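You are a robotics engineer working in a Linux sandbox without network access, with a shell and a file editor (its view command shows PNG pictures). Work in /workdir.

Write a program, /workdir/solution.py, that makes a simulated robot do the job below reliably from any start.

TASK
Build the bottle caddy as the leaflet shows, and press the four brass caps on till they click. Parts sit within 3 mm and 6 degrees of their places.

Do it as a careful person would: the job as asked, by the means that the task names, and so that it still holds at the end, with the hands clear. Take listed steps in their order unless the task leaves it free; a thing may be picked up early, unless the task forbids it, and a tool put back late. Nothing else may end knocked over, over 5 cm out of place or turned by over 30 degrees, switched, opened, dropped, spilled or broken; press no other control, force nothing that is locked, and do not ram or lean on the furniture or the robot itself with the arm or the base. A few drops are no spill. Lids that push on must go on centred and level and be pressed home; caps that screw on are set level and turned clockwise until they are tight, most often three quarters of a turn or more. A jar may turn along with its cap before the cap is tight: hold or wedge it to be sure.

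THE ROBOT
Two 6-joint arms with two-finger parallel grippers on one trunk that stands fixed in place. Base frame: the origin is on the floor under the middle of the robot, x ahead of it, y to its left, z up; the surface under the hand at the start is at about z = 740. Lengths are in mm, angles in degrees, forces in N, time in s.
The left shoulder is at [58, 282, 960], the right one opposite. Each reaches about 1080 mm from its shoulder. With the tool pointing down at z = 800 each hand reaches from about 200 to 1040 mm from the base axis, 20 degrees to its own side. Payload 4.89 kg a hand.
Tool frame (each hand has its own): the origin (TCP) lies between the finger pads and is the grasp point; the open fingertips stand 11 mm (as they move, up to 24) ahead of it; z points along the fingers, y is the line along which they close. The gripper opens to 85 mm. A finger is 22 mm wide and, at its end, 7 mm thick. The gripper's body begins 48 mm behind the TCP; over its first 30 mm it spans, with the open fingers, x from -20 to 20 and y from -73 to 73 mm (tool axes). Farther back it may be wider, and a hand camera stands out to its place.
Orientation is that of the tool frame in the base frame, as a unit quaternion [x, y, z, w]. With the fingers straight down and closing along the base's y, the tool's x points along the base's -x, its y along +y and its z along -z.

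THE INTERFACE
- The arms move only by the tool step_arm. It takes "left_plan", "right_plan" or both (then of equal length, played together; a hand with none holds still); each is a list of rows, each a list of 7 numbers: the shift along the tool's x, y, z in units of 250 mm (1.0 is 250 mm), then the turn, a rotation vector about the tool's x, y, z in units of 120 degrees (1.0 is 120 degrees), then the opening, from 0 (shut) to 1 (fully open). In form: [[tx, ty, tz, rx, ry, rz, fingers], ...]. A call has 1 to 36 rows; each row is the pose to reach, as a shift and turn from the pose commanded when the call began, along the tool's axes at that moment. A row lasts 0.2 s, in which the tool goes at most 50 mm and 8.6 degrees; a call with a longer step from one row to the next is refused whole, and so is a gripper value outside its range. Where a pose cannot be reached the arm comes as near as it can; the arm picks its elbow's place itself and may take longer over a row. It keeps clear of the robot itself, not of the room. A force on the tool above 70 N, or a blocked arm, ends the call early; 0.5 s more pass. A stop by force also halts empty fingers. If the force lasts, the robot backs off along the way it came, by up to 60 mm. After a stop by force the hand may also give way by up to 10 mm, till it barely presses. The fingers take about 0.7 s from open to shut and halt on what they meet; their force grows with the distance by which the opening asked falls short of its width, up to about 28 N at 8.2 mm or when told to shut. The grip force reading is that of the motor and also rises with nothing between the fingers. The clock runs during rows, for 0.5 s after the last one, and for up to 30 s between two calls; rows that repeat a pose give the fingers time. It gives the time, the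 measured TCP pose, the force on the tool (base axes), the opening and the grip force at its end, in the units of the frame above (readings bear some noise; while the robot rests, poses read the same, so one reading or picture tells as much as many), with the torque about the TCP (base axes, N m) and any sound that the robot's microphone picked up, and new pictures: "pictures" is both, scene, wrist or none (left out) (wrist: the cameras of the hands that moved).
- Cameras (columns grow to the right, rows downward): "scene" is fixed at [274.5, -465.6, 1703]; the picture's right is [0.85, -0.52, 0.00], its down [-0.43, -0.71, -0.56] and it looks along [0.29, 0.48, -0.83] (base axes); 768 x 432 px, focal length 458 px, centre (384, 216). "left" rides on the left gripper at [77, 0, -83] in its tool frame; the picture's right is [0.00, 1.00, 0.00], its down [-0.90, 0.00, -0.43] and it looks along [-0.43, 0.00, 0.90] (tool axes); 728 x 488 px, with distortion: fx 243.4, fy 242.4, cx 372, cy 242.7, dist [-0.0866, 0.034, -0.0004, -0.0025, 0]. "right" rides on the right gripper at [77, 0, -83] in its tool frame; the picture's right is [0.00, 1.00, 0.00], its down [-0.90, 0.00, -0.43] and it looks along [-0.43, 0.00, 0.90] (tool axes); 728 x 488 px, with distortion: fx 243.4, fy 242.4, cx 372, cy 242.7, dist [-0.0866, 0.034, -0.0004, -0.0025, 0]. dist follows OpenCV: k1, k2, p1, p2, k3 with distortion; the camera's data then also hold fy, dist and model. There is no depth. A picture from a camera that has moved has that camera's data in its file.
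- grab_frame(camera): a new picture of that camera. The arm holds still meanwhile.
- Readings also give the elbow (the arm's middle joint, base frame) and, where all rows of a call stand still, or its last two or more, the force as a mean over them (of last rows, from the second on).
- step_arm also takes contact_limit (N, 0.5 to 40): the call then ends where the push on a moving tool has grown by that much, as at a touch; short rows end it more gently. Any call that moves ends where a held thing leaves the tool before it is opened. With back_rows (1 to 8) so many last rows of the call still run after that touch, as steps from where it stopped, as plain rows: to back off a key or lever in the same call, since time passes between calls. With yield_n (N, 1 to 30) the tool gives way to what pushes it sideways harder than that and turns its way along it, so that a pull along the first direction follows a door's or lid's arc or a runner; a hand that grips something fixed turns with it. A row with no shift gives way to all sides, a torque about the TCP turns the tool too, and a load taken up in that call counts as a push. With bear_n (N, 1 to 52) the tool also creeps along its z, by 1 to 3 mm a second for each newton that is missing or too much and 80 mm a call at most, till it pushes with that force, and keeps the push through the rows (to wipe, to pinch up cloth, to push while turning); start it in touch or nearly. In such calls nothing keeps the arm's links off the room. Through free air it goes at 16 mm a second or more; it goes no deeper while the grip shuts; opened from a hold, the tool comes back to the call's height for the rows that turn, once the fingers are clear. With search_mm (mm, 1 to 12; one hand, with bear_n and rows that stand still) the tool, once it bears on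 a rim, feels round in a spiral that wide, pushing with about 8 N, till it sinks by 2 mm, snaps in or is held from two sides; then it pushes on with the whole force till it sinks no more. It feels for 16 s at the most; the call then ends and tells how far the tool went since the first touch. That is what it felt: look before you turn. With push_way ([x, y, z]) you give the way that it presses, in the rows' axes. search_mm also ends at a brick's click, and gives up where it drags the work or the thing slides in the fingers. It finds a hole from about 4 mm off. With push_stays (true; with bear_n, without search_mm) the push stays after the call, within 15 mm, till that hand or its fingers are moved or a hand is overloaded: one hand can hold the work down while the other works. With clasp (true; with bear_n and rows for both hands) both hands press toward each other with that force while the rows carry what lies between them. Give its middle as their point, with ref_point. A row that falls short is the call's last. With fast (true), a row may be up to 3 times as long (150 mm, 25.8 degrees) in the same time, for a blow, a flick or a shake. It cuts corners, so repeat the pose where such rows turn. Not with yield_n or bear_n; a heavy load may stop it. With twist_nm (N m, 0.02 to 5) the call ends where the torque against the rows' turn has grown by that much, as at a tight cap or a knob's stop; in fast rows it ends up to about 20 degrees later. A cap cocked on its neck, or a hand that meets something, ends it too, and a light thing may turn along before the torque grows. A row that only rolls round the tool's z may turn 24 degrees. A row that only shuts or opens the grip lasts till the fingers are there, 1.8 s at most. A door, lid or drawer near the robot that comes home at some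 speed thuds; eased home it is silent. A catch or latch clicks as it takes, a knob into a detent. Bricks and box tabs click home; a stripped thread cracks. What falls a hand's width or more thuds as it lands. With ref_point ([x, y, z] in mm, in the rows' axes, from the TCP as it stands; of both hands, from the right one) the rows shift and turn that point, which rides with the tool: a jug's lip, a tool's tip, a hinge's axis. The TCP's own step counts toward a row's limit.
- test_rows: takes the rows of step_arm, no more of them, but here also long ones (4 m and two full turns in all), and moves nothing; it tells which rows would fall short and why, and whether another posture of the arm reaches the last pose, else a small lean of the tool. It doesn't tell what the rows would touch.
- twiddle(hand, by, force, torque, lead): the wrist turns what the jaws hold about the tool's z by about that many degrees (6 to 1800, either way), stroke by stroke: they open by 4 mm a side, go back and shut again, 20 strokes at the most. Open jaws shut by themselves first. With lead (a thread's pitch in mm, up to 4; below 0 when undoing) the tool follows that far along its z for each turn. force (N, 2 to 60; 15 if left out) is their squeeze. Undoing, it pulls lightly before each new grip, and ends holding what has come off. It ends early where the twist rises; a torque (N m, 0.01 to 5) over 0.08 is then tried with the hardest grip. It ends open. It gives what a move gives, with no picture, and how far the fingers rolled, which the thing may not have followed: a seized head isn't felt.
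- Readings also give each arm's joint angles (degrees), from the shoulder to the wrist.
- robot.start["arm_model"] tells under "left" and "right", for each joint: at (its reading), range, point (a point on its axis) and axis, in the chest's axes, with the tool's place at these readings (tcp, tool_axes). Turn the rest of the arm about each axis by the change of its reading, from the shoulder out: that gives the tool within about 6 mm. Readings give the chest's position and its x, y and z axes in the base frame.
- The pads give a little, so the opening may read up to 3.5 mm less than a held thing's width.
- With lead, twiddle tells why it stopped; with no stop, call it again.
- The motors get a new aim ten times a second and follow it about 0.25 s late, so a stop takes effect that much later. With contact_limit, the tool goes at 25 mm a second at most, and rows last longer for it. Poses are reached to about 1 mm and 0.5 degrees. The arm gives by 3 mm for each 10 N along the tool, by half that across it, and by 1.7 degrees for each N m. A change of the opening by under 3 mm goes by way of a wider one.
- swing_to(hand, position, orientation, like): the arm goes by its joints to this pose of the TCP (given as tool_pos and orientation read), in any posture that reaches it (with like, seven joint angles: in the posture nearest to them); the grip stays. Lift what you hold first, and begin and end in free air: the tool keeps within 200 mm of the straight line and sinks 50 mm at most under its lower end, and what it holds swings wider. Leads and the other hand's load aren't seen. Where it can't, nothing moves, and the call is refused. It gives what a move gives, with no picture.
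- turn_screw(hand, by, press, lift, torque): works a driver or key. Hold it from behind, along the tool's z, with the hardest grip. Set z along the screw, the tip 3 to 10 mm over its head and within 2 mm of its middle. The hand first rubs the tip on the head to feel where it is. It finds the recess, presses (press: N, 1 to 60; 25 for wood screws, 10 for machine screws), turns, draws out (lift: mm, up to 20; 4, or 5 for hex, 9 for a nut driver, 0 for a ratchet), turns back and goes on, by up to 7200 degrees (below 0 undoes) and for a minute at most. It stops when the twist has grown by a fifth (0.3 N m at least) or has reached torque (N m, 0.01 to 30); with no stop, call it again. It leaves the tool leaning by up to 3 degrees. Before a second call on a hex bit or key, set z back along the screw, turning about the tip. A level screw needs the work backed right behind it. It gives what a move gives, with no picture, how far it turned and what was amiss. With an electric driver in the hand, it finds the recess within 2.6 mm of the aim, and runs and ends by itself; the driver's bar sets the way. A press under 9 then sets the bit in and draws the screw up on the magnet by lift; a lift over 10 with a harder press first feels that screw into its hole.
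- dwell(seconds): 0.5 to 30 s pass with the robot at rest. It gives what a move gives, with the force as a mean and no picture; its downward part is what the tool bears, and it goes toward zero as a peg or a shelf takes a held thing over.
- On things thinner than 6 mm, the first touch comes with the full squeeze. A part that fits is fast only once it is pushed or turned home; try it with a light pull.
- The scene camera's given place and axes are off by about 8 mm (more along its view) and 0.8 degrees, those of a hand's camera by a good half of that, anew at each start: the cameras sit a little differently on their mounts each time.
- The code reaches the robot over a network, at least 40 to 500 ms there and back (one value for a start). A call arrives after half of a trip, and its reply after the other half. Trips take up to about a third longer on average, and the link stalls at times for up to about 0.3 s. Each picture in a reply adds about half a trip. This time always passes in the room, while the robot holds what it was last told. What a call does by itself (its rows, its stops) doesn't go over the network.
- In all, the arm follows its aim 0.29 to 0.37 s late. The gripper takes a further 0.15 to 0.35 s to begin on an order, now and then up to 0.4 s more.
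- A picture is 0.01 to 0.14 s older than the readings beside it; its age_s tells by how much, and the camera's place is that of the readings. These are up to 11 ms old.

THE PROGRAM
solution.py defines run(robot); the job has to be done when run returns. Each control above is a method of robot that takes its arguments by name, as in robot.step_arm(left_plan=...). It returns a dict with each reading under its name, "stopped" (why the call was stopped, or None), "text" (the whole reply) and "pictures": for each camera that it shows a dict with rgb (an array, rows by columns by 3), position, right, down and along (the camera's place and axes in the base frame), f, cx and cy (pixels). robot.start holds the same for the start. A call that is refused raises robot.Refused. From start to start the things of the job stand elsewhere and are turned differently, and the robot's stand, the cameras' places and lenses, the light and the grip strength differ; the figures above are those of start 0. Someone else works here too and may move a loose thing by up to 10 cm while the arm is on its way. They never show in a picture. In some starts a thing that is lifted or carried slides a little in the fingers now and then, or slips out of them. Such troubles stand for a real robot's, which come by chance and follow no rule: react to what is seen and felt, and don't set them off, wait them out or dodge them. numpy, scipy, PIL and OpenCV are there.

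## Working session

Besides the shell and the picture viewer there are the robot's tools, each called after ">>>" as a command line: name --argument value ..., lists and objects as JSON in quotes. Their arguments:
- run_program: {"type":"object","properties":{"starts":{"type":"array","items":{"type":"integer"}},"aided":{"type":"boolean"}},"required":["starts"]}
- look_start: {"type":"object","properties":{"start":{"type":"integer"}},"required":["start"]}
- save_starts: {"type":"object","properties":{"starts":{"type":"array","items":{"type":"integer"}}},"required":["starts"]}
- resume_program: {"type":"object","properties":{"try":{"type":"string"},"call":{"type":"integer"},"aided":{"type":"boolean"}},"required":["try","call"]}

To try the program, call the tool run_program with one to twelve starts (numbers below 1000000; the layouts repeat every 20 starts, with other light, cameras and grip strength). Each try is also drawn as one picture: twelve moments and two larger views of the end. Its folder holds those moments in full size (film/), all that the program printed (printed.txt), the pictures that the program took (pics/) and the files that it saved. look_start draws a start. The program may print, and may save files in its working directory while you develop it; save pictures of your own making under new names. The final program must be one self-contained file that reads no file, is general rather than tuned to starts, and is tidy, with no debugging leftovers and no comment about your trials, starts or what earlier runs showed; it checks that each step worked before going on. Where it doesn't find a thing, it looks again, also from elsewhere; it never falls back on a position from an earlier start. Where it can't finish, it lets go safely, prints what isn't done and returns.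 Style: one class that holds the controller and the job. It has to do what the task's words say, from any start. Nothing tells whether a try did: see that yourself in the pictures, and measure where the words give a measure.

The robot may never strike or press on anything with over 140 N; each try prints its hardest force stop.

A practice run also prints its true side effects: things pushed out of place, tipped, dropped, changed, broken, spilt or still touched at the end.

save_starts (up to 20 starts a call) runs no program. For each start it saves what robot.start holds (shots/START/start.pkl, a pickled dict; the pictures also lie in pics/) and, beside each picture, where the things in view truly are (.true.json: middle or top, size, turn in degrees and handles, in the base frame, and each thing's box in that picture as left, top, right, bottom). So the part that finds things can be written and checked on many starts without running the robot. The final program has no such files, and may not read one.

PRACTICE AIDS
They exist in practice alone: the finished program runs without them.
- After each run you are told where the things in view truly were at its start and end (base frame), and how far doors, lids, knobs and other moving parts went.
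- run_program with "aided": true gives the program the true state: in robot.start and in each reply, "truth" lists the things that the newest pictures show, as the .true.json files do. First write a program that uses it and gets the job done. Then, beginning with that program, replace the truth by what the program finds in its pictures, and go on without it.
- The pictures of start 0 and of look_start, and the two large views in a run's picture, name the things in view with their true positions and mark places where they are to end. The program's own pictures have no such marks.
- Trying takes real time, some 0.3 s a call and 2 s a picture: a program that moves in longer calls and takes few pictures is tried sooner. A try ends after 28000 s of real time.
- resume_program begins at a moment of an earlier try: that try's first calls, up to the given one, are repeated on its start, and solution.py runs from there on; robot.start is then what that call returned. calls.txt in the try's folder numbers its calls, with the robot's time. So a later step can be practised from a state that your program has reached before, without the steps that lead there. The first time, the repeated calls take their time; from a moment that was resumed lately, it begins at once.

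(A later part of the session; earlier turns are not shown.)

View /workdir/scratch/a.png

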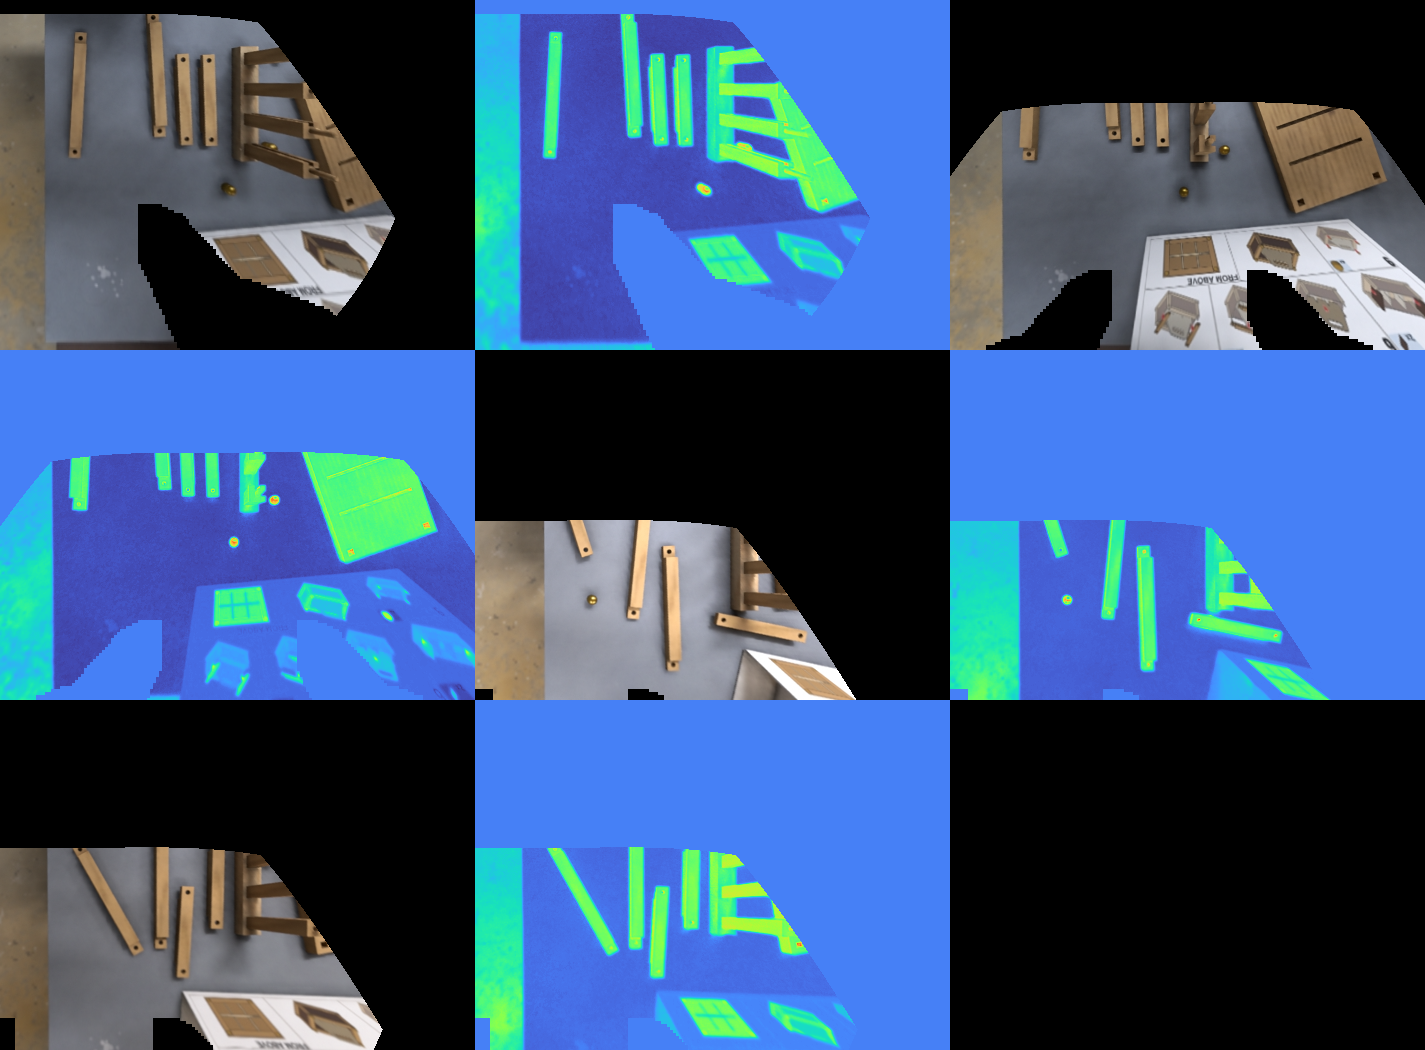

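```bash
cd /workdir && ls && cat src/a_geometry.py
```

```text
pics
runs
scratch
shots
solution.py
src
start0
"""Builds the bottle caddy of the leaflet with two arms.

Every part has a known shape. It is found by fitting that shape's edges to the
pictures of the hand cameras, which are first calibrated on the caddy's base.
Poses are 4 x 4 matrices; lengths are in mm, angles in degrees, forces in N.
"""
from functools import lru_cache
from itertools import product
from types import SimpleNamespace

import cv2
import numpy as np
from scipy.ndimage import gaussian_filter1d
from scipy.spatial import ConvexHull, cKDTree
from scipy.spatial.transform import Rotation

HANDS = ("left", "right")
SQUARE = ((-1, -1), (1, -1), (1, 1), (-1, 1))


# ---------------------------------------------------------------- poses

def pose(position=(0, 0, 0), yaw=0.0, pitch=0.0, roll=0.0):
    matrix = np.eye(4)
    matrix[:3, :3] = Rotation.from_euler("ZYX", [yaw, pitch, roll], degrees=True).as_matrix()
    matrix[:3, 3] = position
    return matrix


def nudge(delta):
    """The pose given by a shift and a rotation vector."""
    matrix = np.eye(4)
    matrix[:3, :3] = Rotation.from_rotvec(delta[3:6], degrees=True).as_matrix()
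    matrix[:3, 3] = delta[:3]
    return matrix


def inverse(matrix):
    return np.linalg.inv(matrix)


def offset(start, end):
    """Shift and rotation vector from one pose to another, in the axes of the first."""
    step = inverse(start) @ end
    return np.r_[step[:3, 3], Rotation.from_matrix(step[:3, :3]).as_rotvec(degrees=True)]


def placed(matrix, points):
    return np.asarray(points, float) @ matrix[:3, :3].T + matrix[:3, 3]


def shifted(matrix, shift):
    return pose(shift) @ matrix


def raised(matrix, height):
    return pose((0, 0, height)) @ matrix


def yaw_of(matrix):
    """The turn about the vertical that is left once the tilt is taken out."""
    return np.degrees(np.arctan2(matrix[1, 0] - matrix[0, 1], matrix[0, 0] + matrix[1, 1]))


def tilt_of(matrix):
    return np.degrees(np.arccos(np.clip(matrix[2, 2], -1, 1)))


def wrapped(angle):
    return (angle + 180) % 360 - 180


def length(vector):
    return float(np.linalg.norm(vector))


DOWN = np.diag([-1.0, 1.0, -1.0, 1.0])
MOUNT = pose((76.85, 0, -83.07), pitch=-25.44) @ pose(yaw=90)


def hand_pose(position, yaw=0.0, pitch=0.0, roll=0.0):
    """Fingers down and the camera behind them; a positive pitch points them ahead."""
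    return pose(position, yaw, -pitch, roll) @ DOWN


# ---------------------------------------------------------------- shapes

def box(x, y, z):
    """Corners of a box; each side is a half width or a (from, to) pair."""
    return np.array(list(product(*[s if np.ndim(s) else (-s, s) for s in (x, y, z)])), float)


def slab(outline, half):
    """Corners of an (x, z) outline that is given a thickness along y."""
    return np.array([(x, y, z) for x, z in outline for y in (-half, half)], float)


def lathe(profile, count=48):
    """Points of a (radius, z) profile that is turned about z."""
    angles = np.linspace(0, 2 * np.pi, count, endpoint=False)
    return np.array([(r * np.cos(a), r * np.sin(a), z) for r, z in profile for a in angles])


def loop(points):
    points = np.asarray(points, float)
    return list(zip(points, np.roll(points, -1, 0)))


def rectangle(x, y, half_x, half_y, z):
    return loop([(x + i * half_x, y + j * half_y, z) for i, j in SQUARE])


def prism(points, shift):
    """Edges of a flat outline that is swept along a shift."""
    points = np.asarray(points, float)
    return loop(points) + loop(points + shift) + [(p, p + shift) for p in points]


def board(outline, half):
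    return prism([(x, -half, z) for x, z in outline], (0, 2 * half, 0))


def mirrored(half_outline):
    return half_outline + [(-x, z) for x, z in reversed(half_outline)]


def solid(corners):
    """A convex body, as its corners and the planes of its faces."""
    hull = ConvexHull(corners)
    return SimpleNamespace(corners=corners[hull.vertices], planes=np.unique(hull.equations.round(4), axis=0),
                           triangles=corners[hull.simplices])


def skin(solids, spacing=8.0):
    """Points that cover the surface of some bodies."""
    points = []
    for a, b, c in np.concatenate([body.triangles for body in solids]):
        n = int(max(length(b - a), length(c - a), length(c - b)) / spacing) + 1
        i, j = np.nonzero(np.add.outer(np.arange(n + 1), np.arange(n + 1)) <= n)
        points.append(a + np.outer(i, b - a) / n + np.outer(j, c - a) / n)
    points = np.concatenate(points)
    first = np.unique(np.round(points / (0.6 * spacing)), axis=0, return_index=True)[1]
    return np.concatenate([points[first]] + [body.corners for body in solids])


def along_edges(edges, spacing=3.0, inset=1.5):
    """Points on edges, clear of their ends, and the edges' directions there."""
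    points, directions = [np.zeros((0, 3))], [np.zeros((0, 3))]
    for a, b in edges:
        size = length(b - a)
        count = int((size - 2 * inset) / spacing) + 1
        steps = np.linspace(inset, size - inset, count) / size if count > 1 else [0.5]
        points.append(a + np.outer(steps, b - a))
        directions.append(np.tile((b - a) / size, (len(steps), 1)))
    return np.concatenate(points), np.concatenate(directions)


def shape(bodies, edges=(), rounds=()):
    """bodies hide and bump; edges, and the contours of the rounds, are what pictures show."""
    solids = [solid(np.asarray(corners, float)) for corners in bodies]
    points, directions = along_edges(edges)
    return SimpleNamespace(solids=solids, skin=skin(solids), points=points, directions=directions, rounds=rounds)


# The origin of the base is the middle of its top, that of a post the middle of its
# shoulder, with the grooves toward +x and +y, and that of the rest the middle of the foot.
BASE_HEIGHT, POST_HEIGHT, DOWEL_TOP, TENON, RAIL_HEIGHT = 20.0, 90.0, 116.0, 13.0, 16.0
POST_X, POST_Y, DIVIDER_X, GROOVE_DEPTH = 117.0, 80.0, 38.0, 7.0
CAP_RADIUS, CAP_HEIGHT = 10.0, 20.0


def base_shape():
    edges = prism([(i * 133.6, j * 96.6, 0) for i, j in SQUARE], (0, 0, -BASE_HEIGHT))
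    for side in (-1, 1):
        edges += rectangle(side * DIVIDER_X, 0, 3.8, 76.9, 0)
        edges += rectangle(side * POST_X, POST_Y, 6.8, 6.8, 0) + rectangle(side * POST_X, -POST_Y, 6.8, 6.8, 0)
    return shape([box(133.6, 96.6, (-BASE_HEIGHT, 0))], edges)


def post_shape():
    section = [(-12, -12), (12, -12), (12, -3.6), (6, -3.6), (6, 3.6), (12, 3.6), (12, 12),
               (3.6, 12), (3.6, 6), (-3.6, 6), (-3.6, 12), (-12, 12)]
    edges = prism([(x, y, 0) for x, y in section], (0, 0, POST_HEIGHT))
    edges += [(np.array([x, y, 0.0]), np.array([x, y, 2 - TENON])) for x in (-6, 6) for y in (-6, 6)]
    edges += rectangle(0, 0, 4, 4, -TENON)
    dowel = [(4, POST_HEIGHT), (4, DOWEL_TOP - 1.5), (2.8, DOWEL_TOP)]
    tenon = np.r_[box(6, 6, (2 - TENON, 0)), box(4, 4, (-TENON, 0))]
    return shape([box(12, 12, (0, POST_HEIGHT)), lathe(dowel, 8), tenon], edges, [lathe(dowel)])


def panel_shape(half, height, notch=()):
    return shape([box(half, 3, (0, height))], board(mirrored([(half, 0), (half, height), *notch]), 3))


def handle_shape():
    upper = [(101, 89), (63, 188), (52, 200)]
    outline = mirrored([(34.5, 0), (34.5, 35), (41.5, 35), (41.5, 0), (113, 0), (113, 89), *upper])
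    hole = mirrored([(38, 151), (43, 156), (43, 172), (38, 177)])
    return shape([box(113, 4.5, (0, 89)), slab(mirrored(upper), 4.5)], board(outline, 4.5) + board(hole, 4.5))


def rail_shape(span, lap_below):
    """A rail whose ends are half as high as its middle, with a hole in each."""
    low, high = (0, 8) if lap_below else (8, 16)
    side = ([(span + 12, 0), (span + 12, 8), (span - 12.5, 8), (span - 12.5, 16)] if lap_below else
            [(span - 12.5, 0), (span - 12.5, 8), (span + 12, 8), (span + 12, 16)])
    edges = board(mirrored(side), 12)
    for x, z in product((-span, span), (low, high)):
        edges += loop(lathe([(4.6, z)], 16) + (x, 0, 0))
    return shape([box(span - 12.5, 12, (0, 16)), box(span + 12, 12, (low, high))], edges)


def cap_shape():
    dome = [(CAP_RADIUS * np.cos(a), CAP_HEIGHT - 6 + 6 * np.sin(a)) for a in np.linspace(0, 1.45, 7)]
    profile = [(CAP_RADIUS, 0)] + dome
    return shape([lathe(profile[:2] + profile[4::3], 10)], rounds=[lathe(profile)])


SHAPES = {
    "base": base_shape(),
    "divider": panel_shape(76, 77, [(5, 77), (5, 41)]),
    "post": post_shape(),
    "long side": panel_shape(110, 89),
    "short side": panel_shape(73, 89),
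    "handle": handle_shape(),
    "long rail": rail_shape(POST_X, True),
    "short rail": rail_shape(POST_Y, False),
    "cap": cap_shape(),
}


def finger_tip(width):
    """How far the fingertips stand ahead of the TCP at an opening."""
    return np.sqrt(57.15 ** 2 - (width / 2 - 5) ** 2) - 33


@lru_cache(maxsize=None)
def gripper_shape(width):
    """The hand in its tool frame; its last body is the camera."""
    inner, tip = width / 2, finger_tip(width)
    elbow = (61 + 12 * (width / 85) ** 2, -64 - 14 * width / 85)
    bodies = [box(16, 24, (-97, -48)), lathe([(39, -95), (39, -170), (46, -172), (46, -290)], 12),
              box((-56, -28), 20, (-126, -80))]
    for side in (-1, 1):
        link = [(14, inner, tip - 38), (14, inner + 14, tip - 38), (14, inner + 27, tip - 45),
                (14, *elbow), (14, elbow[0], elbow[1] - 12), (20, inner + 3, tip - 62), (20, 7, -88), (20, 30, -100)]
        bodies.append(np.r_[box(11, (inner, inner + 7), (tip - 38, tip)),
                            box(11, (inner, inner + 13), (tip - 38, tip - 6))] * (1, side, 1))
        bodies.append([(i * x, side * y, z) for x, y, z in link for i in (-1, 1)])
    bodies.append(slab([(38, -128), (70, -88), (90, -68), (104, -68), (120, -150), (38, -150)], 21))
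    return shape(bodies)


def bodies_of(form, matrix):
    """The bodies of a shape, put at a pose."""
    back = inverse(matrix)
    return [SimpleNamespace(corners=placed(matrix, body.corners), planes=body.planes @ back) for body in form.solids]


def gap(points, bodies, most=40.0):
    """The least distance from points to bodies, negative inside; no more than most."""
    low, high = points.min(0) - most, points.max(0) + most
    least = most
    for body in bodies:
        start, end = body.corners.min(0), body.corners.max(0)
        if (start < high).all() and (end > low).all():
            near = points[((points > start - most) & (points < end + most)).all(1)]
            if len(near):
                by_planes = (near @ body.planes[:, :3].T + body.planes[:, 3]).max(1)
                by_bounds = np.linalg.norm(np.maximum(0, np.maximum(start - near, near - end)), axis=1)
                least = min(least, np.where(by_bounds > 0, np.maximum(by_planes, by_bounds), by_planes).min())
    return least


def hidden(eye, points, bodies, margin):
    """Which points lie behind the bodies, grown by a margin, as seen from the eye."""
    covered = np.zeros(len(points), bool)
    rays = points - eye
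    for body in bodies:
        room = margin - (body.planes[:, :3] @ eye + body.planes[:, 3])
        rate = rays @ body.planes[:, :3].T
        rate[np.abs(rate) < 1e-9] = 1e-9
        share = room / rate
        enter = np.where(rate < 0, share, 0).max(1)
        leave = np.where(rate > 0, share, 1).min(1)
        covered |= np.maximum(enter, 0) < np.minimum(leave, 1)
    return covered
```

```bash
cd /workdir && cat src/b_vision.py src/c_motion.py src/dev_log.py
```

```text
# ---------------------------------------------------------------- pictures

CELL = 2.0
LINEAR = ((np.arange(256) / 255) ** 2.2).astype(np.float32)


def project(view, points, camera=None):
    """Pixels of points, and which of them lie inside the picture."""
    camera = view.camera if camera is None else camera
    local = (points - camera[:3, 3]) @ camera[:3, :3]
    depth = np.maximum(local[..., 2], 1e-3)
    x, y = np.clip(local[..., 0] / depth, -3, 3), np.clip(local[..., 1] / depth, -3, 3)
    k1, k2, p1, p2, k3 = view.dist
    r = x * x + y * y
    radial = 1 + r * (k1 + r * (k2 + r * k3))
    u = (x * radial + 2 * p1 * x * y + p2 * (r + 2 * x * x)) * view.focal[0] + view.centre[0]
    v = (y * radial + p1 * (r + 2 * y * y) + 2 * p2 * x * y) * view.focal[1] + view.centre[1]
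    rows, columns = view.rgb.shape[:2]
    return np.stack([u, v], -1), (local[..., 2] > 20) & (u > 5) & (u < columns - 6) & (v > 5) & (v < rows - 6)


def sample(image, pixels):
    pixels = pixels.astype(np.float32)
    return cv2.remap(image, pixels[..., 0], pixels[..., 1], cv2.INTER_LINEAR, borderMode=cv2.BORDER_REPLICATE)


def contour(view, cloud):
    """Points and directions along the silhouette of a convex cloud."""
    local = placed(inverse(view.camera), cloud)
    if local[:, 2].min() < 20:
        return np.zeros((0, 3)), np.zeros((0, 3))
    ring = cloud[ConvexHull(local[:, :2] / local[:, 2:], qhull_options="QJ").vertices]
    points, directions = along_edges(loop(ring), 1.5, 0.75)
    first = np.unique(np.round(points / 1.2), axis=0, return_index=True)[1]
    return points[first], directions[first]


def visible_edges(view, form, matrix, others):
    """Edge points of a shape that a view can show: their places, pixels and normals."""
    pieces = [(placed(matrix, form.points), form.directions @ matrix[:3, :3].T)]
    pieces += [contour(view, placed(matrix, cloud)) for cloud in form.rounds]
    points, directions = (np.concatenate(column) for column in zip(*pieces))
    keep = project(view, points)[1]
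    eye = view.camera[:3, 3]
    for bodies, margin in ((bodies_of(form, matrix), -0.25), (view.hands, 1.5), (others, 0.8)):
        keep[keep] = ~hidden(eye, points[keep], bodies, margin)
    points, directions = points[keep], directions[keep]
    pixels = project(view, points)[0]
    tangents = project(view, points + directions)[0] - pixels
    scale = np.linalg.norm(tangents, axis=1)
    normals = tangents[:, ::-1] * (-1, 1) / np.maximum(scale, 1e-6)[:, None]
    # Edges that run side by side within the blur cannot be told apart.
    i, j = cKDTree(pixels).query_pairs(6.0, output_type="ndarray").T
    apart = np.abs(((pixels[j] - pixels[i]) * normals[i]).sum(1))
    twins = (np.abs((normals[i] * normals[j]).sum(1)) > 0.95) & (apart > 1.0) & (apart < 3.2)
    keep = scale > 0.2
    keep[i[twins]] = keep[j[twins]] = False
    return SimpleNamespace(points=points[keep], pixels=pixels[keep], normals=normals[keep],
                           weights=np.minimum(1, scale[keep] * 1.5))


def steepness(view, edges, reach):
    """How fast the light changes across each edge point, every half pixel to either side,
    and the same as a contrast. A lens blurs light, so edges are placed in linear values."""
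    steps = np.arange(-reach - 2, reach + 2.1, 0.5)
    across = edges.pixels[:, None] + steps[:, None] * edges.normals[:, None]
    sideways = (edges.normals[:, ::-1] * (1, -1))[:, None]
    light = LINEAR[view.rgb]
    colours = sum(sample(light, across + k * sideways) for k in (-1.2, 0, 1.2)) / 3
    change = 2 * np.linalg.norm(gaussian_filter1d(colours, 1.6, axis=1, order=1), axis=2)
    return steps, change, 50 * change / (0.012 + gaussian_filter1d(colours.mean(2), 4, axis=1))


def nearest_edge(steps, change, steep, reach):
    """For each profile, where its best edge within reach lies, and how distinct that is (0 to 1)."""
    peaks = np.zeros(change.shape, bool)
    peaks[:, 1:-1] = (change[:, 1:-1] >= change[:, :-2]) & (change[:, 1:-1] > change[:, 2:])
    merit = peaks * (np.abs(steps) <= reach) * np.minimum(steep, 30) * np.exp(-0.5 * (steps / reach) ** 2)
    rows, best = np.arange(len(steep)), merit.argmax(1).clip(1, len(steps) - 2)
    before, top, after = (change[rows, best + k] for k in (-1, 0, 1))
    place = steps[best] + np.clip(0.25 * (before - after) / np.minimum(before - 2 * top + after, -1e-9), -0.3, 0.3)
    return place, np.clip((steep[rows, best] - 3) / 10, 0, 1) * (merit[rows, best] > 0)


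def leverage(view, edges, pivot):
    """Pixels by which each edge point moves across its edge, for each mm and degree about a pivot."""
    local = placed(inverse(pivot), edges.points)
    moved = [project(view, placed(pivot @ nudge(0.05 * axis), local))[0] for axis in np.eye(6)]
    return np.stack([((pixels - edges.pixels) * edges.normals).sum(1) / 0.05 for pixels in moved], 1)


def robust_step(levers, errors, weights, prior, pull, scale):
    """A least squares step that disregards outliers, and the information that it rests on."""
    step = np.zeros(levers.shape[1])
    for _ in range(6):
        trust = weights / (1 + ((errors - levers @ step) / scale) ** 2)
        information = levers.T @ (levers * trust[:, None]) + np.diag(prior)
        step = np.linalg.solve(information, levers.T @ (trust * errors) + prior * pull)
    return step, information


def best_shift(levers, steep, weights, centre, spread):
    """The change of pose, within twice its spread, that lays most edge points on edges."""
    merit = np.minimum(steep / 20, 1)
    merit = (merit - 0.6 * gaussian_filter1d(merit, 7, axis=1)) * weights[:, None]
    random = np.random.default_rng(0)
    rows, middle = np.arange(len(merit)), merit.shape[1] // 2
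    tries = np.r_[[np.zeros(6)], centre + random.uniform(-2, 2, (3000, 6)) * spread]
    for share in (0.25, 0.1, 0.04, 0.0):
        columns = np.clip(np.rint(2 * tries @ levers.T).astype(int) + middle, 0, 2 * middle)
        scores = merit[rows, columns].sum(1) * np.exp(-0.015 * (((tries - centre) / spread) ** 2).sum(1))
        best = tries[np.argsort(-scores)[:30]]
        tries = np.r_[best, best.repeat(20, 0) + random.normal(0, share, (600, 6)) * spread]
    return best[0]


def fit(views, form, guess, spread, others=(), pivot=None):
    """Fits a shape's pose to the edges in some views.

    spread says how far off the guess may be, in shifts and turns about the pivot (else about the
    guess). The result has the pose, its uncertainty, how many edge points should show, and the
    share of them that do.
    """
    pivot = guess if pivot is None else pivot
    spread = np.maximum(np.asarray(spread, float), 1e-3)
    rest, delta = inverse(pivot) @ guess, np.zeros(6)
    for stage in ("wide", "wide", 2.5, 1.5, 1.5):
        frame = pivot @ nudge(delta)
        seen = [(view, visible_edges(view, form, frame @ rest, others)) for view in views]
        seen = [(view, edges) for view, edges in seen if len(edges.points)]
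        if sum(len(edges.points) for _, edges in seen) < 8:
            return SimpleNamespace(pose=guess, error=spread, count=0, support=0.0)
        levers = np.concatenate([leverage(view, edges, frame) for view, edges in seen])
        weights = np.concatenate([edges.weights for _, edges in seen])
        reach = stage
        if stage == "wide":
            reach = int(np.clip(2 * np.percentile(np.linalg.norm(levers * spread, axis=1), 90), 3, 40))
        profiles = [steepness(view, edges, reach) for view, edges in seen]
        steps, change, steep = profiles[0][0], *(np.concatenate([each[k] for each in profiles]) for k in (1, 2))
        if stage == "wide":
            some = slice(None, None, len(steep) // 700 + 1)
            step = best_shift(levers[some], steep[some], weights[some], -delta, spread)
        else:
            errors, clear = nearest_edge(steps, change, steep, reach)
            step, information = robust_step(levers, errors, 0.5 * weights * clear, spread ** -2, -delta, 0.5)
        delta = offset(pivot, frame @ nudge(step))
    support = (weights * np.minimum(1, 2 * clear) * (np.abs(errors - levers @ step) < 0.9)).sum() / weights.sum()
    return SimpleNamespace(pose=pivot @ nudge(delta) @ rest, error=np.sqrt(np.diag(np.linalg.inv(information))),
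                           count=weights.sum(), support=support)


def calibrate(views, base, others=()):
    """Finds how a camera sits on its hand, and the base's pose, from views of the base."""
    change = np.zeros(10)
    prior = np.array([4, 4, 5, 0.6, 0.6, 0.6, 20, 20, 10, 10.0]) ** -2
    for reach in (14, 9, 6, 4, 2.5, 1.5, 1.5):
        mount, matrix = MOUNT @ nudge(change[:6]), base @ pose(change[6:9], change[9])
        rows = []
        for view in views:
            view.camera = view.tool @ mount
            edges = visible_edges(view, SHAPES["base"], matrix, others)
            if len(edges.points):
                errors, clear = nearest_edge(*steepness(view, edges, reach), reach)
                levers = np.c_[-leverage(view, edges, view.camera), leverage(view, edges, matrix)[:, [0, 1, 2, 5]]]
                rows.append((levers, errors, edges.weights * clear, edges.weights))
        levers, errors, trust, weights = (np.concatenate(column) for column in zip(*rows))
        step = robust_step(levers, errors, 0.5 * trust, prior, -change, max(0.4, reach / 5))[0]
        change += step
    support = (trust * (np.abs(errors - levers @ step) < 0.7)).sum() / weights.sum()
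    return SimpleNamespace(mount=MOUNT @ nudge(change[:6]), pose=base @ pose(change[6:9], change[9]), support=support)


def from_above(view, area, height, others=()):
    """A view redrawn as a map of a level plane, rows along x, and where that map holds."""
    x, y = np.meshgrid(np.arange(*area[0], CELL), np.arange(*area[1], CELL), indexing="ij")
    points = np.stack([x, y, np.full(x.shape, height)], -1)
    pixels, known = project(view, points)
    coarse = points[::3, ::3]
    eye = view.camera[:3, 3]
    covered = hidden(eye, coarse.reshape(-1, 3), view.hands, 2) | hidden(eye, coarse.reshape(-1, 3), others, 2)
    covered = cv2.dilate(covered.reshape(coarse.shape[:2]).astype(np.uint8), np.ones((2, 2), np.uint8), anchor=(0, 0))
    known &= covered.repeat(3, 0).repeat(3, 1)[:x.shape[0], :x.shape[1]] == 0
    known &= np.linalg.norm(points - eye, axis=-1) < 2.2 * (eye[2] - height)
    return sample(view.rgb, pixels).astype(np.float32), known


class CaddyBuilder:
    """Holds the controller of both arms and the job."""

    def __init__(self, robot):
        self.robot = robot
        self.reply = robot.start
        self.tool, self.width, self.force, self.torque, self.aim, self.opening = {}, {}, {}, {}, {}, {}
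        self.mount = {hand: MOUNT for hand in HANDS}
        self.shoulder = {hand: np.add(robot.start["arm_model"][hand]["point"][0], robot.start["chest position"])
                         for hand in HANDS}
        self.twists = {hand: [] for hand in HANDS}
        self.sounds = []
        self.read(robot.start)
        for hand in HANDS:
            self.aim[hand], self.opening[hand] = self.tool[hand], min(85.0, self.width[hand])

    # ------------------------------------------------------------ controller

    def read(self, reply):
        self.reply = reply
        for hand in HANDS:
            self.tool[hand] = pose(reply[f"{hand}_tool_pos"])
            self.tool[hand][:3, :3] = Rotation.from_quat(reply[f"{hand}_orientation"]).as_matrix()
            self.width[hand] = reply[f"{hand}_gripper_width"]
            self.force[hand] = np.array(reply.get(f"{hand}_mean force", reply[f"{hand}_force"]))
            self.torque[hand] = np.array(reply[f"{hand}_wrist_torque"])

    def view_of(self, hand, picture):
        """A picture with its camera's pose. The tool's reading gives the place; the camera's
        own data give the axes more finely, once their slight steady error is taken out."""
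        axes = Rotation.from_matrix(np.c_[picture["right"], picture["down"], picture["along"]] @ MOUNT[:3, :3].T)
        self.twists[hand].append((Rotation.from_matrix(self.tool[hand][:3, :3]) * axes.inv()).as_rotvec())
        tool = self.tool[hand].copy()
        tool[:3, :3] = (Rotation.from_rotvec(np.mean(self.twists[hand][-12:], 0)) * axes).as_matrix()
        self.tool[hand] = tool
        other = HANDS[hand == "left"]
        hands = bodies_of(gripper_shape(round(self.width[hand])), tool)[:-1]
        hands += bodies_of(gripper_shape(round(self.width[other])), self.tool[other])
        return SimpleNamespace(hand=hand, rgb=picture["rgb"], tool=tool, camera=tool @ self.mount[hand], hands=hands,
                               focal=(picture["f"], picture.get("fy", picture["f"])),
                               centre=(picture["cx"] - 0.5, picture["cy"] - 0.5), dist=picture.get("dist", np.zeros(5)))

    def look(self, hand):
        return self.view_of(hand, self.robot.grab_frame(camera=hand)["pictures"][hand])

    def heading(self, hand, tool):
        """The direction of the arm's plane when the tool is at a pose."""
        x, y, _ = placed(tool, (0, 0, -242)) - self.shoulder[hand]
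        side = 1 if hand == "left" else -1
        return np.degrees(np.arctan2(y, x) + side * np.arcsin(min(1, 134 / np.hypot(x, y))))

    def wrist_turn(self, hand, tool):
        return wrapped(yaw_of(tool @ DOWN) - self.heading(hand, tool))

    def spare_reach(self, hand, tool):
        """How much farther the arm could stretch at a pose; negative where it cannot get there."""
        heading = np.radians(self.heading(hand, tool))
        across = np.array([-np.sin(heading), np.cos(heading), 0])
        link = np.cross(tool[:3, 2], across)
        wrist = placed(tool, (0, 0, -242)) - 100 * link / max(length(link), 1e-6) - self.shoulder[hand]
        stretch = length(wrist - across * (wrist @ across))
        return min(808 - stretch, stretch - 220, 10 * (168 - abs(self.wrist_turn(hand, tool))))

    def line(self, hand, start, end, step=45.0, turn=8.0):
        """Poses along a straight line; the wrist turns the way that its range allows."""
        yaws = [yaw_of(end_pose @ DOWN) for end_pose in (start, end)]
        leans = [pose(yaw=-yaw) @ end_pose for yaw, end_pose in zip(yaws, (start, end))]
        swing = (self.wrist_turn(hand, end) - self.wrist_turn(hand, start)
                 + wrapped(self.heading(hand, end) - self.heading(hand, start)))
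        lean, shift = offset(*leans) * (0, 0, 0, 1, 1, 1), end[:3, 3] - start[:3, 3]
        count = int(max(length(shift) / step, (abs(swing) + length(lean)) / turn)) + 1
        poses = []
        for share in np.arange(1, count + 1) / count:
            poses.append(pose(yaw=yaws[0] + share * swing) @ leans[0] @ nudge(share * lean))
            poses[-1][:3, 3] = start[:3, 3] + share * shift
        return poses

    def play(self, hand, poses, opening=None, **options):
        """Sends poses as rows. Returns why the arm was stopped, or None."""
        if opening is not None:
            self.opening[hand] = opening
        poses = list(poses)
        while poses:
            steps = [offset(self.aim[hand], target) for target in poses[:36]]
            count = next((i for i, step in enumerate(steps) if length(step[3:]) > 170), len(steps))
            rows = [[*map(float, step[:3] / 250), *map(float, step[3:] / 120), float(self.opening[hand] / 85)]
                    for step in steps[:count]]
            self.read(self.robot.step_arm(**{f"{hand}_plan": rows}, pictures="none", **options))
            self.aim[hand], poses = poses[count - 1], poses[count:]
            miss = offset(self.aim[hand], self.tool[hand])
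            slack = 4 + 0.4 * length(self.force[hand])
            if self.reply["stopped"] or length(miss[:3]) > slack or length(miss[3:]) > 3:
                self.aim[hand] = self.tool[hand]
                return self.reply["stopped"] or "the pose was not reached"
        return None

    def move(self, hand, *targets, opening=None, step=45.0, turn=8.0, rest=1, **options):
        poses = []
        for target in targets:
            poses += self.line(hand, poses[-1] if poses else self.aim[hand], target, step, turn)
        return self.play(hand, poses + poses[-1:] * rest, opening, **options)

    def grip(self, hand, opening):
        return self.play(hand, [self.aim[hand]] * 2, opening)


import pickle as _pickle
class Dev(CaddyBuilder):
    def __init__(self, robot):
        self.metas=[]; self.tag=''; self.verbose=True
        np.set_printoptions(precision=2,suppress=True,linewidth=200)
        super().__init__(robot)
    def view_of(self,hand,picture):
        v=super().view_of(hand,picture)
        m={k:x for k,x in vars(v).items() if k!='rgb'}; m['tag']=self.tag; m['time']=self.reply['time']; m['sum']=int(v.rgb[::7,::7].sum()); m['width']=self.width[hand]
        v.index=len(self.metas); self.metas.append(m)
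        return v
    def play(self,hand,poses,opening=None,**o):
        r=super().play(hand,poses,opening,**o)
        if self.verbose:
            extra={k:v for k,v in self.reply.items() if not k.startswith(('left','right','chest')) and k not in('text','pictures','truth','time','stopped')}
            print('   ',hand[0],self.reply['time'],len(poses),self.tool[hand][:3,3],'yaw %.1f'%yaw_of(self.tool[hand]@DOWN),'d',self.tool[hand][:3,3]-poses[-1][:3,3],'F',self.force[hand],'T',self.torque[hand],'w',self.width[hand],r or '',extra or '',o or '')
        return r
    def save(self):
        _pickle.dump(self.metas,open('metas.pkl','wb'))
        print('='*1600)
```

```bash
cd /workdir && cat scratch/exp1.py scratch/off.py scratch/t1.py scratch/t2.py; ls runs scratch
```

```text
def run(robot):
    c=Dev(robot)
    try:
        for h in HANDS: c.tag='start'; c.view_of(h,robot.start['pictures'][h])
        b=[t for t in robot.start['truth'] if t['name']=='caddy base'][0]
        x,y,_=b['centre']
        c.move('right',hand_pose((x-30,-480,1040)))
        for h,side in (('left',1),('right',-1)):
            if h=='right':
                c.tag='survey'
                c.look(h)
                for p in ((x+130,-430,1000),(x+130,y-280,1000),(x-30,y-260,1000)):
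                    c.move(h,hand_pose(p)); c.look(h)
            c.tag='cal'
            mid=-35*side
            for (ax,ay,az),yaw,pitch,roll in (((0,0,230),0,-10,0),((110,0,190),0,-35,0),((-130,0,190),0,20,0),((0,-110,200),90,10,0),((0,0,170),150*side,-10,0),((0,110,200),-90,10,0)):
                pass
            for dist,yaw,pitch,roll in ((230,0,-10,0),(200,0,-35,0),(200,0,25,0),(170,90,-10,0),(200,90,-35,0),(200,-90,-35,0),(170,-90,0,0))[:]:
                T=hand_pose((x,y,760),mid+yaw*side,pitch,roll)@pose((-45,0,-dist))
                T[2,3]=max(T[2,3],925)
                print(h,c.spare_reach(h,T))
                if c.spare_reach(h,T)<0: continue
                c.move(h,T,fast=True,step=60,turn=16,rest=2); c.look(h)
            if h=='left':
                c.tag='survey'
                c.move(h,hand_pose((x,y+200,1030)),fast=True,step=60,turn=16,rest=2); c.look(h)
                c.move(h,hand_pose((x,y+330,1030))); c.look(h)
                c.move(h,hand_pose((450,520,1050)))
        c.move('right',hand_pose((500,-300,1000)))
        if abs(x-615)<1:
          for size in (0.1,0.2,0.4,0.7,1.0):
            print('size',size)
            for k in range(6): c.move('right',shifted(c.aim['right'],(size,0,0)),rest=k//3)
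          for size in (0.1,0.3,0.6):
            print('slow',size)
            for k in range(4): c.move('right',raised(c.aim['right'],-size*7.9),step=size,rest=0)
    finally: c.save()
import sys,glob,pickle,json,re,importlib
sys.path.insert(0,'/workdir')
import numpy as np,cv2
from PIL import Image,ImageDraw
from types import SimpleNamespace
np.set_printoptions(precision=2,suppress=True,linewidth=200)
def views(run):
    run='/workdir/runs/'+run
    M=pickle.load(open(run+'/metas.pkl','rb'))
    files={h:sorted(glob.glob(f'{run}/pics/*_{h}.png'),key=lambda f:int(f.split('/')[-1].split('_')[0])) for h in('left','right')}
    out=[]
    class V(SimpleNamespace):
        def __getattr__(s,k):
            if k=='rgb': s.rgb=np.array(Image.open(s.file).convert('RGB')); return s.rgb
            raise AttributeError(k)
    k={'left':0,'right':0}
    cnt={h:sum(m['hand']==h for m in M) for h in k}
    for h in k: k[h]=len(files[h])-cnt[h]
    for i,m in enumerate(M):
        v=V(**m);v.index=i;v.file=files[m['hand']][k[m['hand']]];k[m['hand']]+=1;out.append(v)
    return out
def truth(start):
    T=json.load(open(f'/workdir/shots/{start%20}/pics/000_scene.true.json'))['things']; return T
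def overlay(S,view,items,others=(),scale=1,crop=None):
    im=Image.fromarray(view.rgb)
    crop=crop or (0,0,728,488)
    im=im.crop(crop);im=im.resize((int(im.width*scale),int(im.height*scale)),Image.BICUBIC);d=ImageDraw.Draw(im)
    for k,(form,T) in enumerate(items):
        e=S.visible_edges(view,form,T,others)
        for u,v in (e.pixels-crop[:2]+0.5)*scale: d.rectangle([u-.5,v-.5,u+.4,v+.4],fill=[(0,255,0),(255,0,255),(0,255,255),(255,0,0)][k%4])
    return im
def montage(ims,cols,path='/workdir/scratch/a.png'):
    ims=[Image.fromarray(i) if isinstance(i,np.ndarray) else i for i in ims]
    w=max(i.width for i in ims);h=max(i.height for i in ims)
    M=Image.new('RGB',(w*cols,h*((len(ims)+cols-1)//cols)))
    for k,i in enumerate(ims): M.paste(i,((k%cols)*w,(k//cols)*h))
    M.save(path)
from off import *
import solution as S,time
for st in (0,4,13):
    V=views(f'005_start{st}');b=truth(st)[0]
    for h in S.HANDS:
        vs=[v for v in V if v.hand==h and v.tag=='cal'];t=time.time()
        r=S.calibrate(vs,S.pose((b['centre'][0]+2,b['centre'][1]-2,760),b['yaw']+1))
        print(st,h,len(vs),r.pose[:3,3],round(S.yaw_of(r.pose),2),S.offset(S.MOUNT,r.mount),round(r.support,2),round(time.time()-t,1))
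        for v in V:
            if v.hand==h: v.camera=v.tool@r.mount
        for v in vs[:0]:
            f=S.fit([v],S.SHAPES['base'],r.pose@S.pose((3,-2,0),1),(3,3,0.01,0,0,1.5)); print('   ',S.offset(r.pose,f.pose)[[0,1,5]],f.error[[0,1,5]],int(f.count),round(f.support,2))
        for t in truth(st)[1:]:
            kind={'corner post':'post','slotted divider':'divider','handle board':'handle'}.get(t['name'],t['name'])
            if (h=='left')==(kind in('post','long rail','short rail')) or st==13: continue
            P=lambda t:S.pose((*t['centre'][:2],t['foot_top_z'][0]+(13 if 'post' in t['name'] else 0)),t['yaw'])
            K=lambda t:{'corner post':'post','slotted divider':'divider','handle board':'handle'}.get(t['name'],t['name'])
            others=[b for u in truth(st)[1:] if u!=t for b in S.bodies_of(S.SHAPES[K(u)],P(u))]
            t0=time.time();f=S.fit([v for v in V if v.hand==h and v.tag in('survey','start')],S.SHAPES[kind],P(t)@S.pose((2,-1.5,0),1),(2,2,1,.5,.5,1.5),others)
            print('     ',kind,S.offset(P(t),f.pose),int(f.count),round(f.support,2),round(time.time()-t0,1))
from off import *
import solution as S,time
ims=[]
for st,k in ((4,2),(4,4),(13,3),(0,3)):
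    V=[v for v in views(f'005_start{st}') if v.tag=='survey'];v=V[k]
    t=time.time();m,kn=S.from_above(v,((250,950),(-600,350)),756);print(time.time()-t)
    m*=kn[...,None];w=(m[...,0]-m[...,2])/(m.sum(2)+30);g=(m[...,1]-m[...,2])/(m.sum(2)+30)
    ims+=[m.astype(np.uint8),cv2.applyColorMap(np.clip((w+0.1)*400,0,255).astype(np.uint8),cv2.COLORMAP_TURBO)[...,::-1].copy()]
montage(ims,3)
runs:
002_start0
003_start0
004_start0
005_start0
005_start13
005_start4

scratch:
a.png
b.png
c.png
cam.py
exp1.py
fit0.py
fit1.py
fit2.py
leaf.png
lib0.py
m_scene_0.png
m_scene_1.png
m_scene_2.png
m_scene_3.png
meas.py
mont.py
off.py
t1.py
t2.py
```

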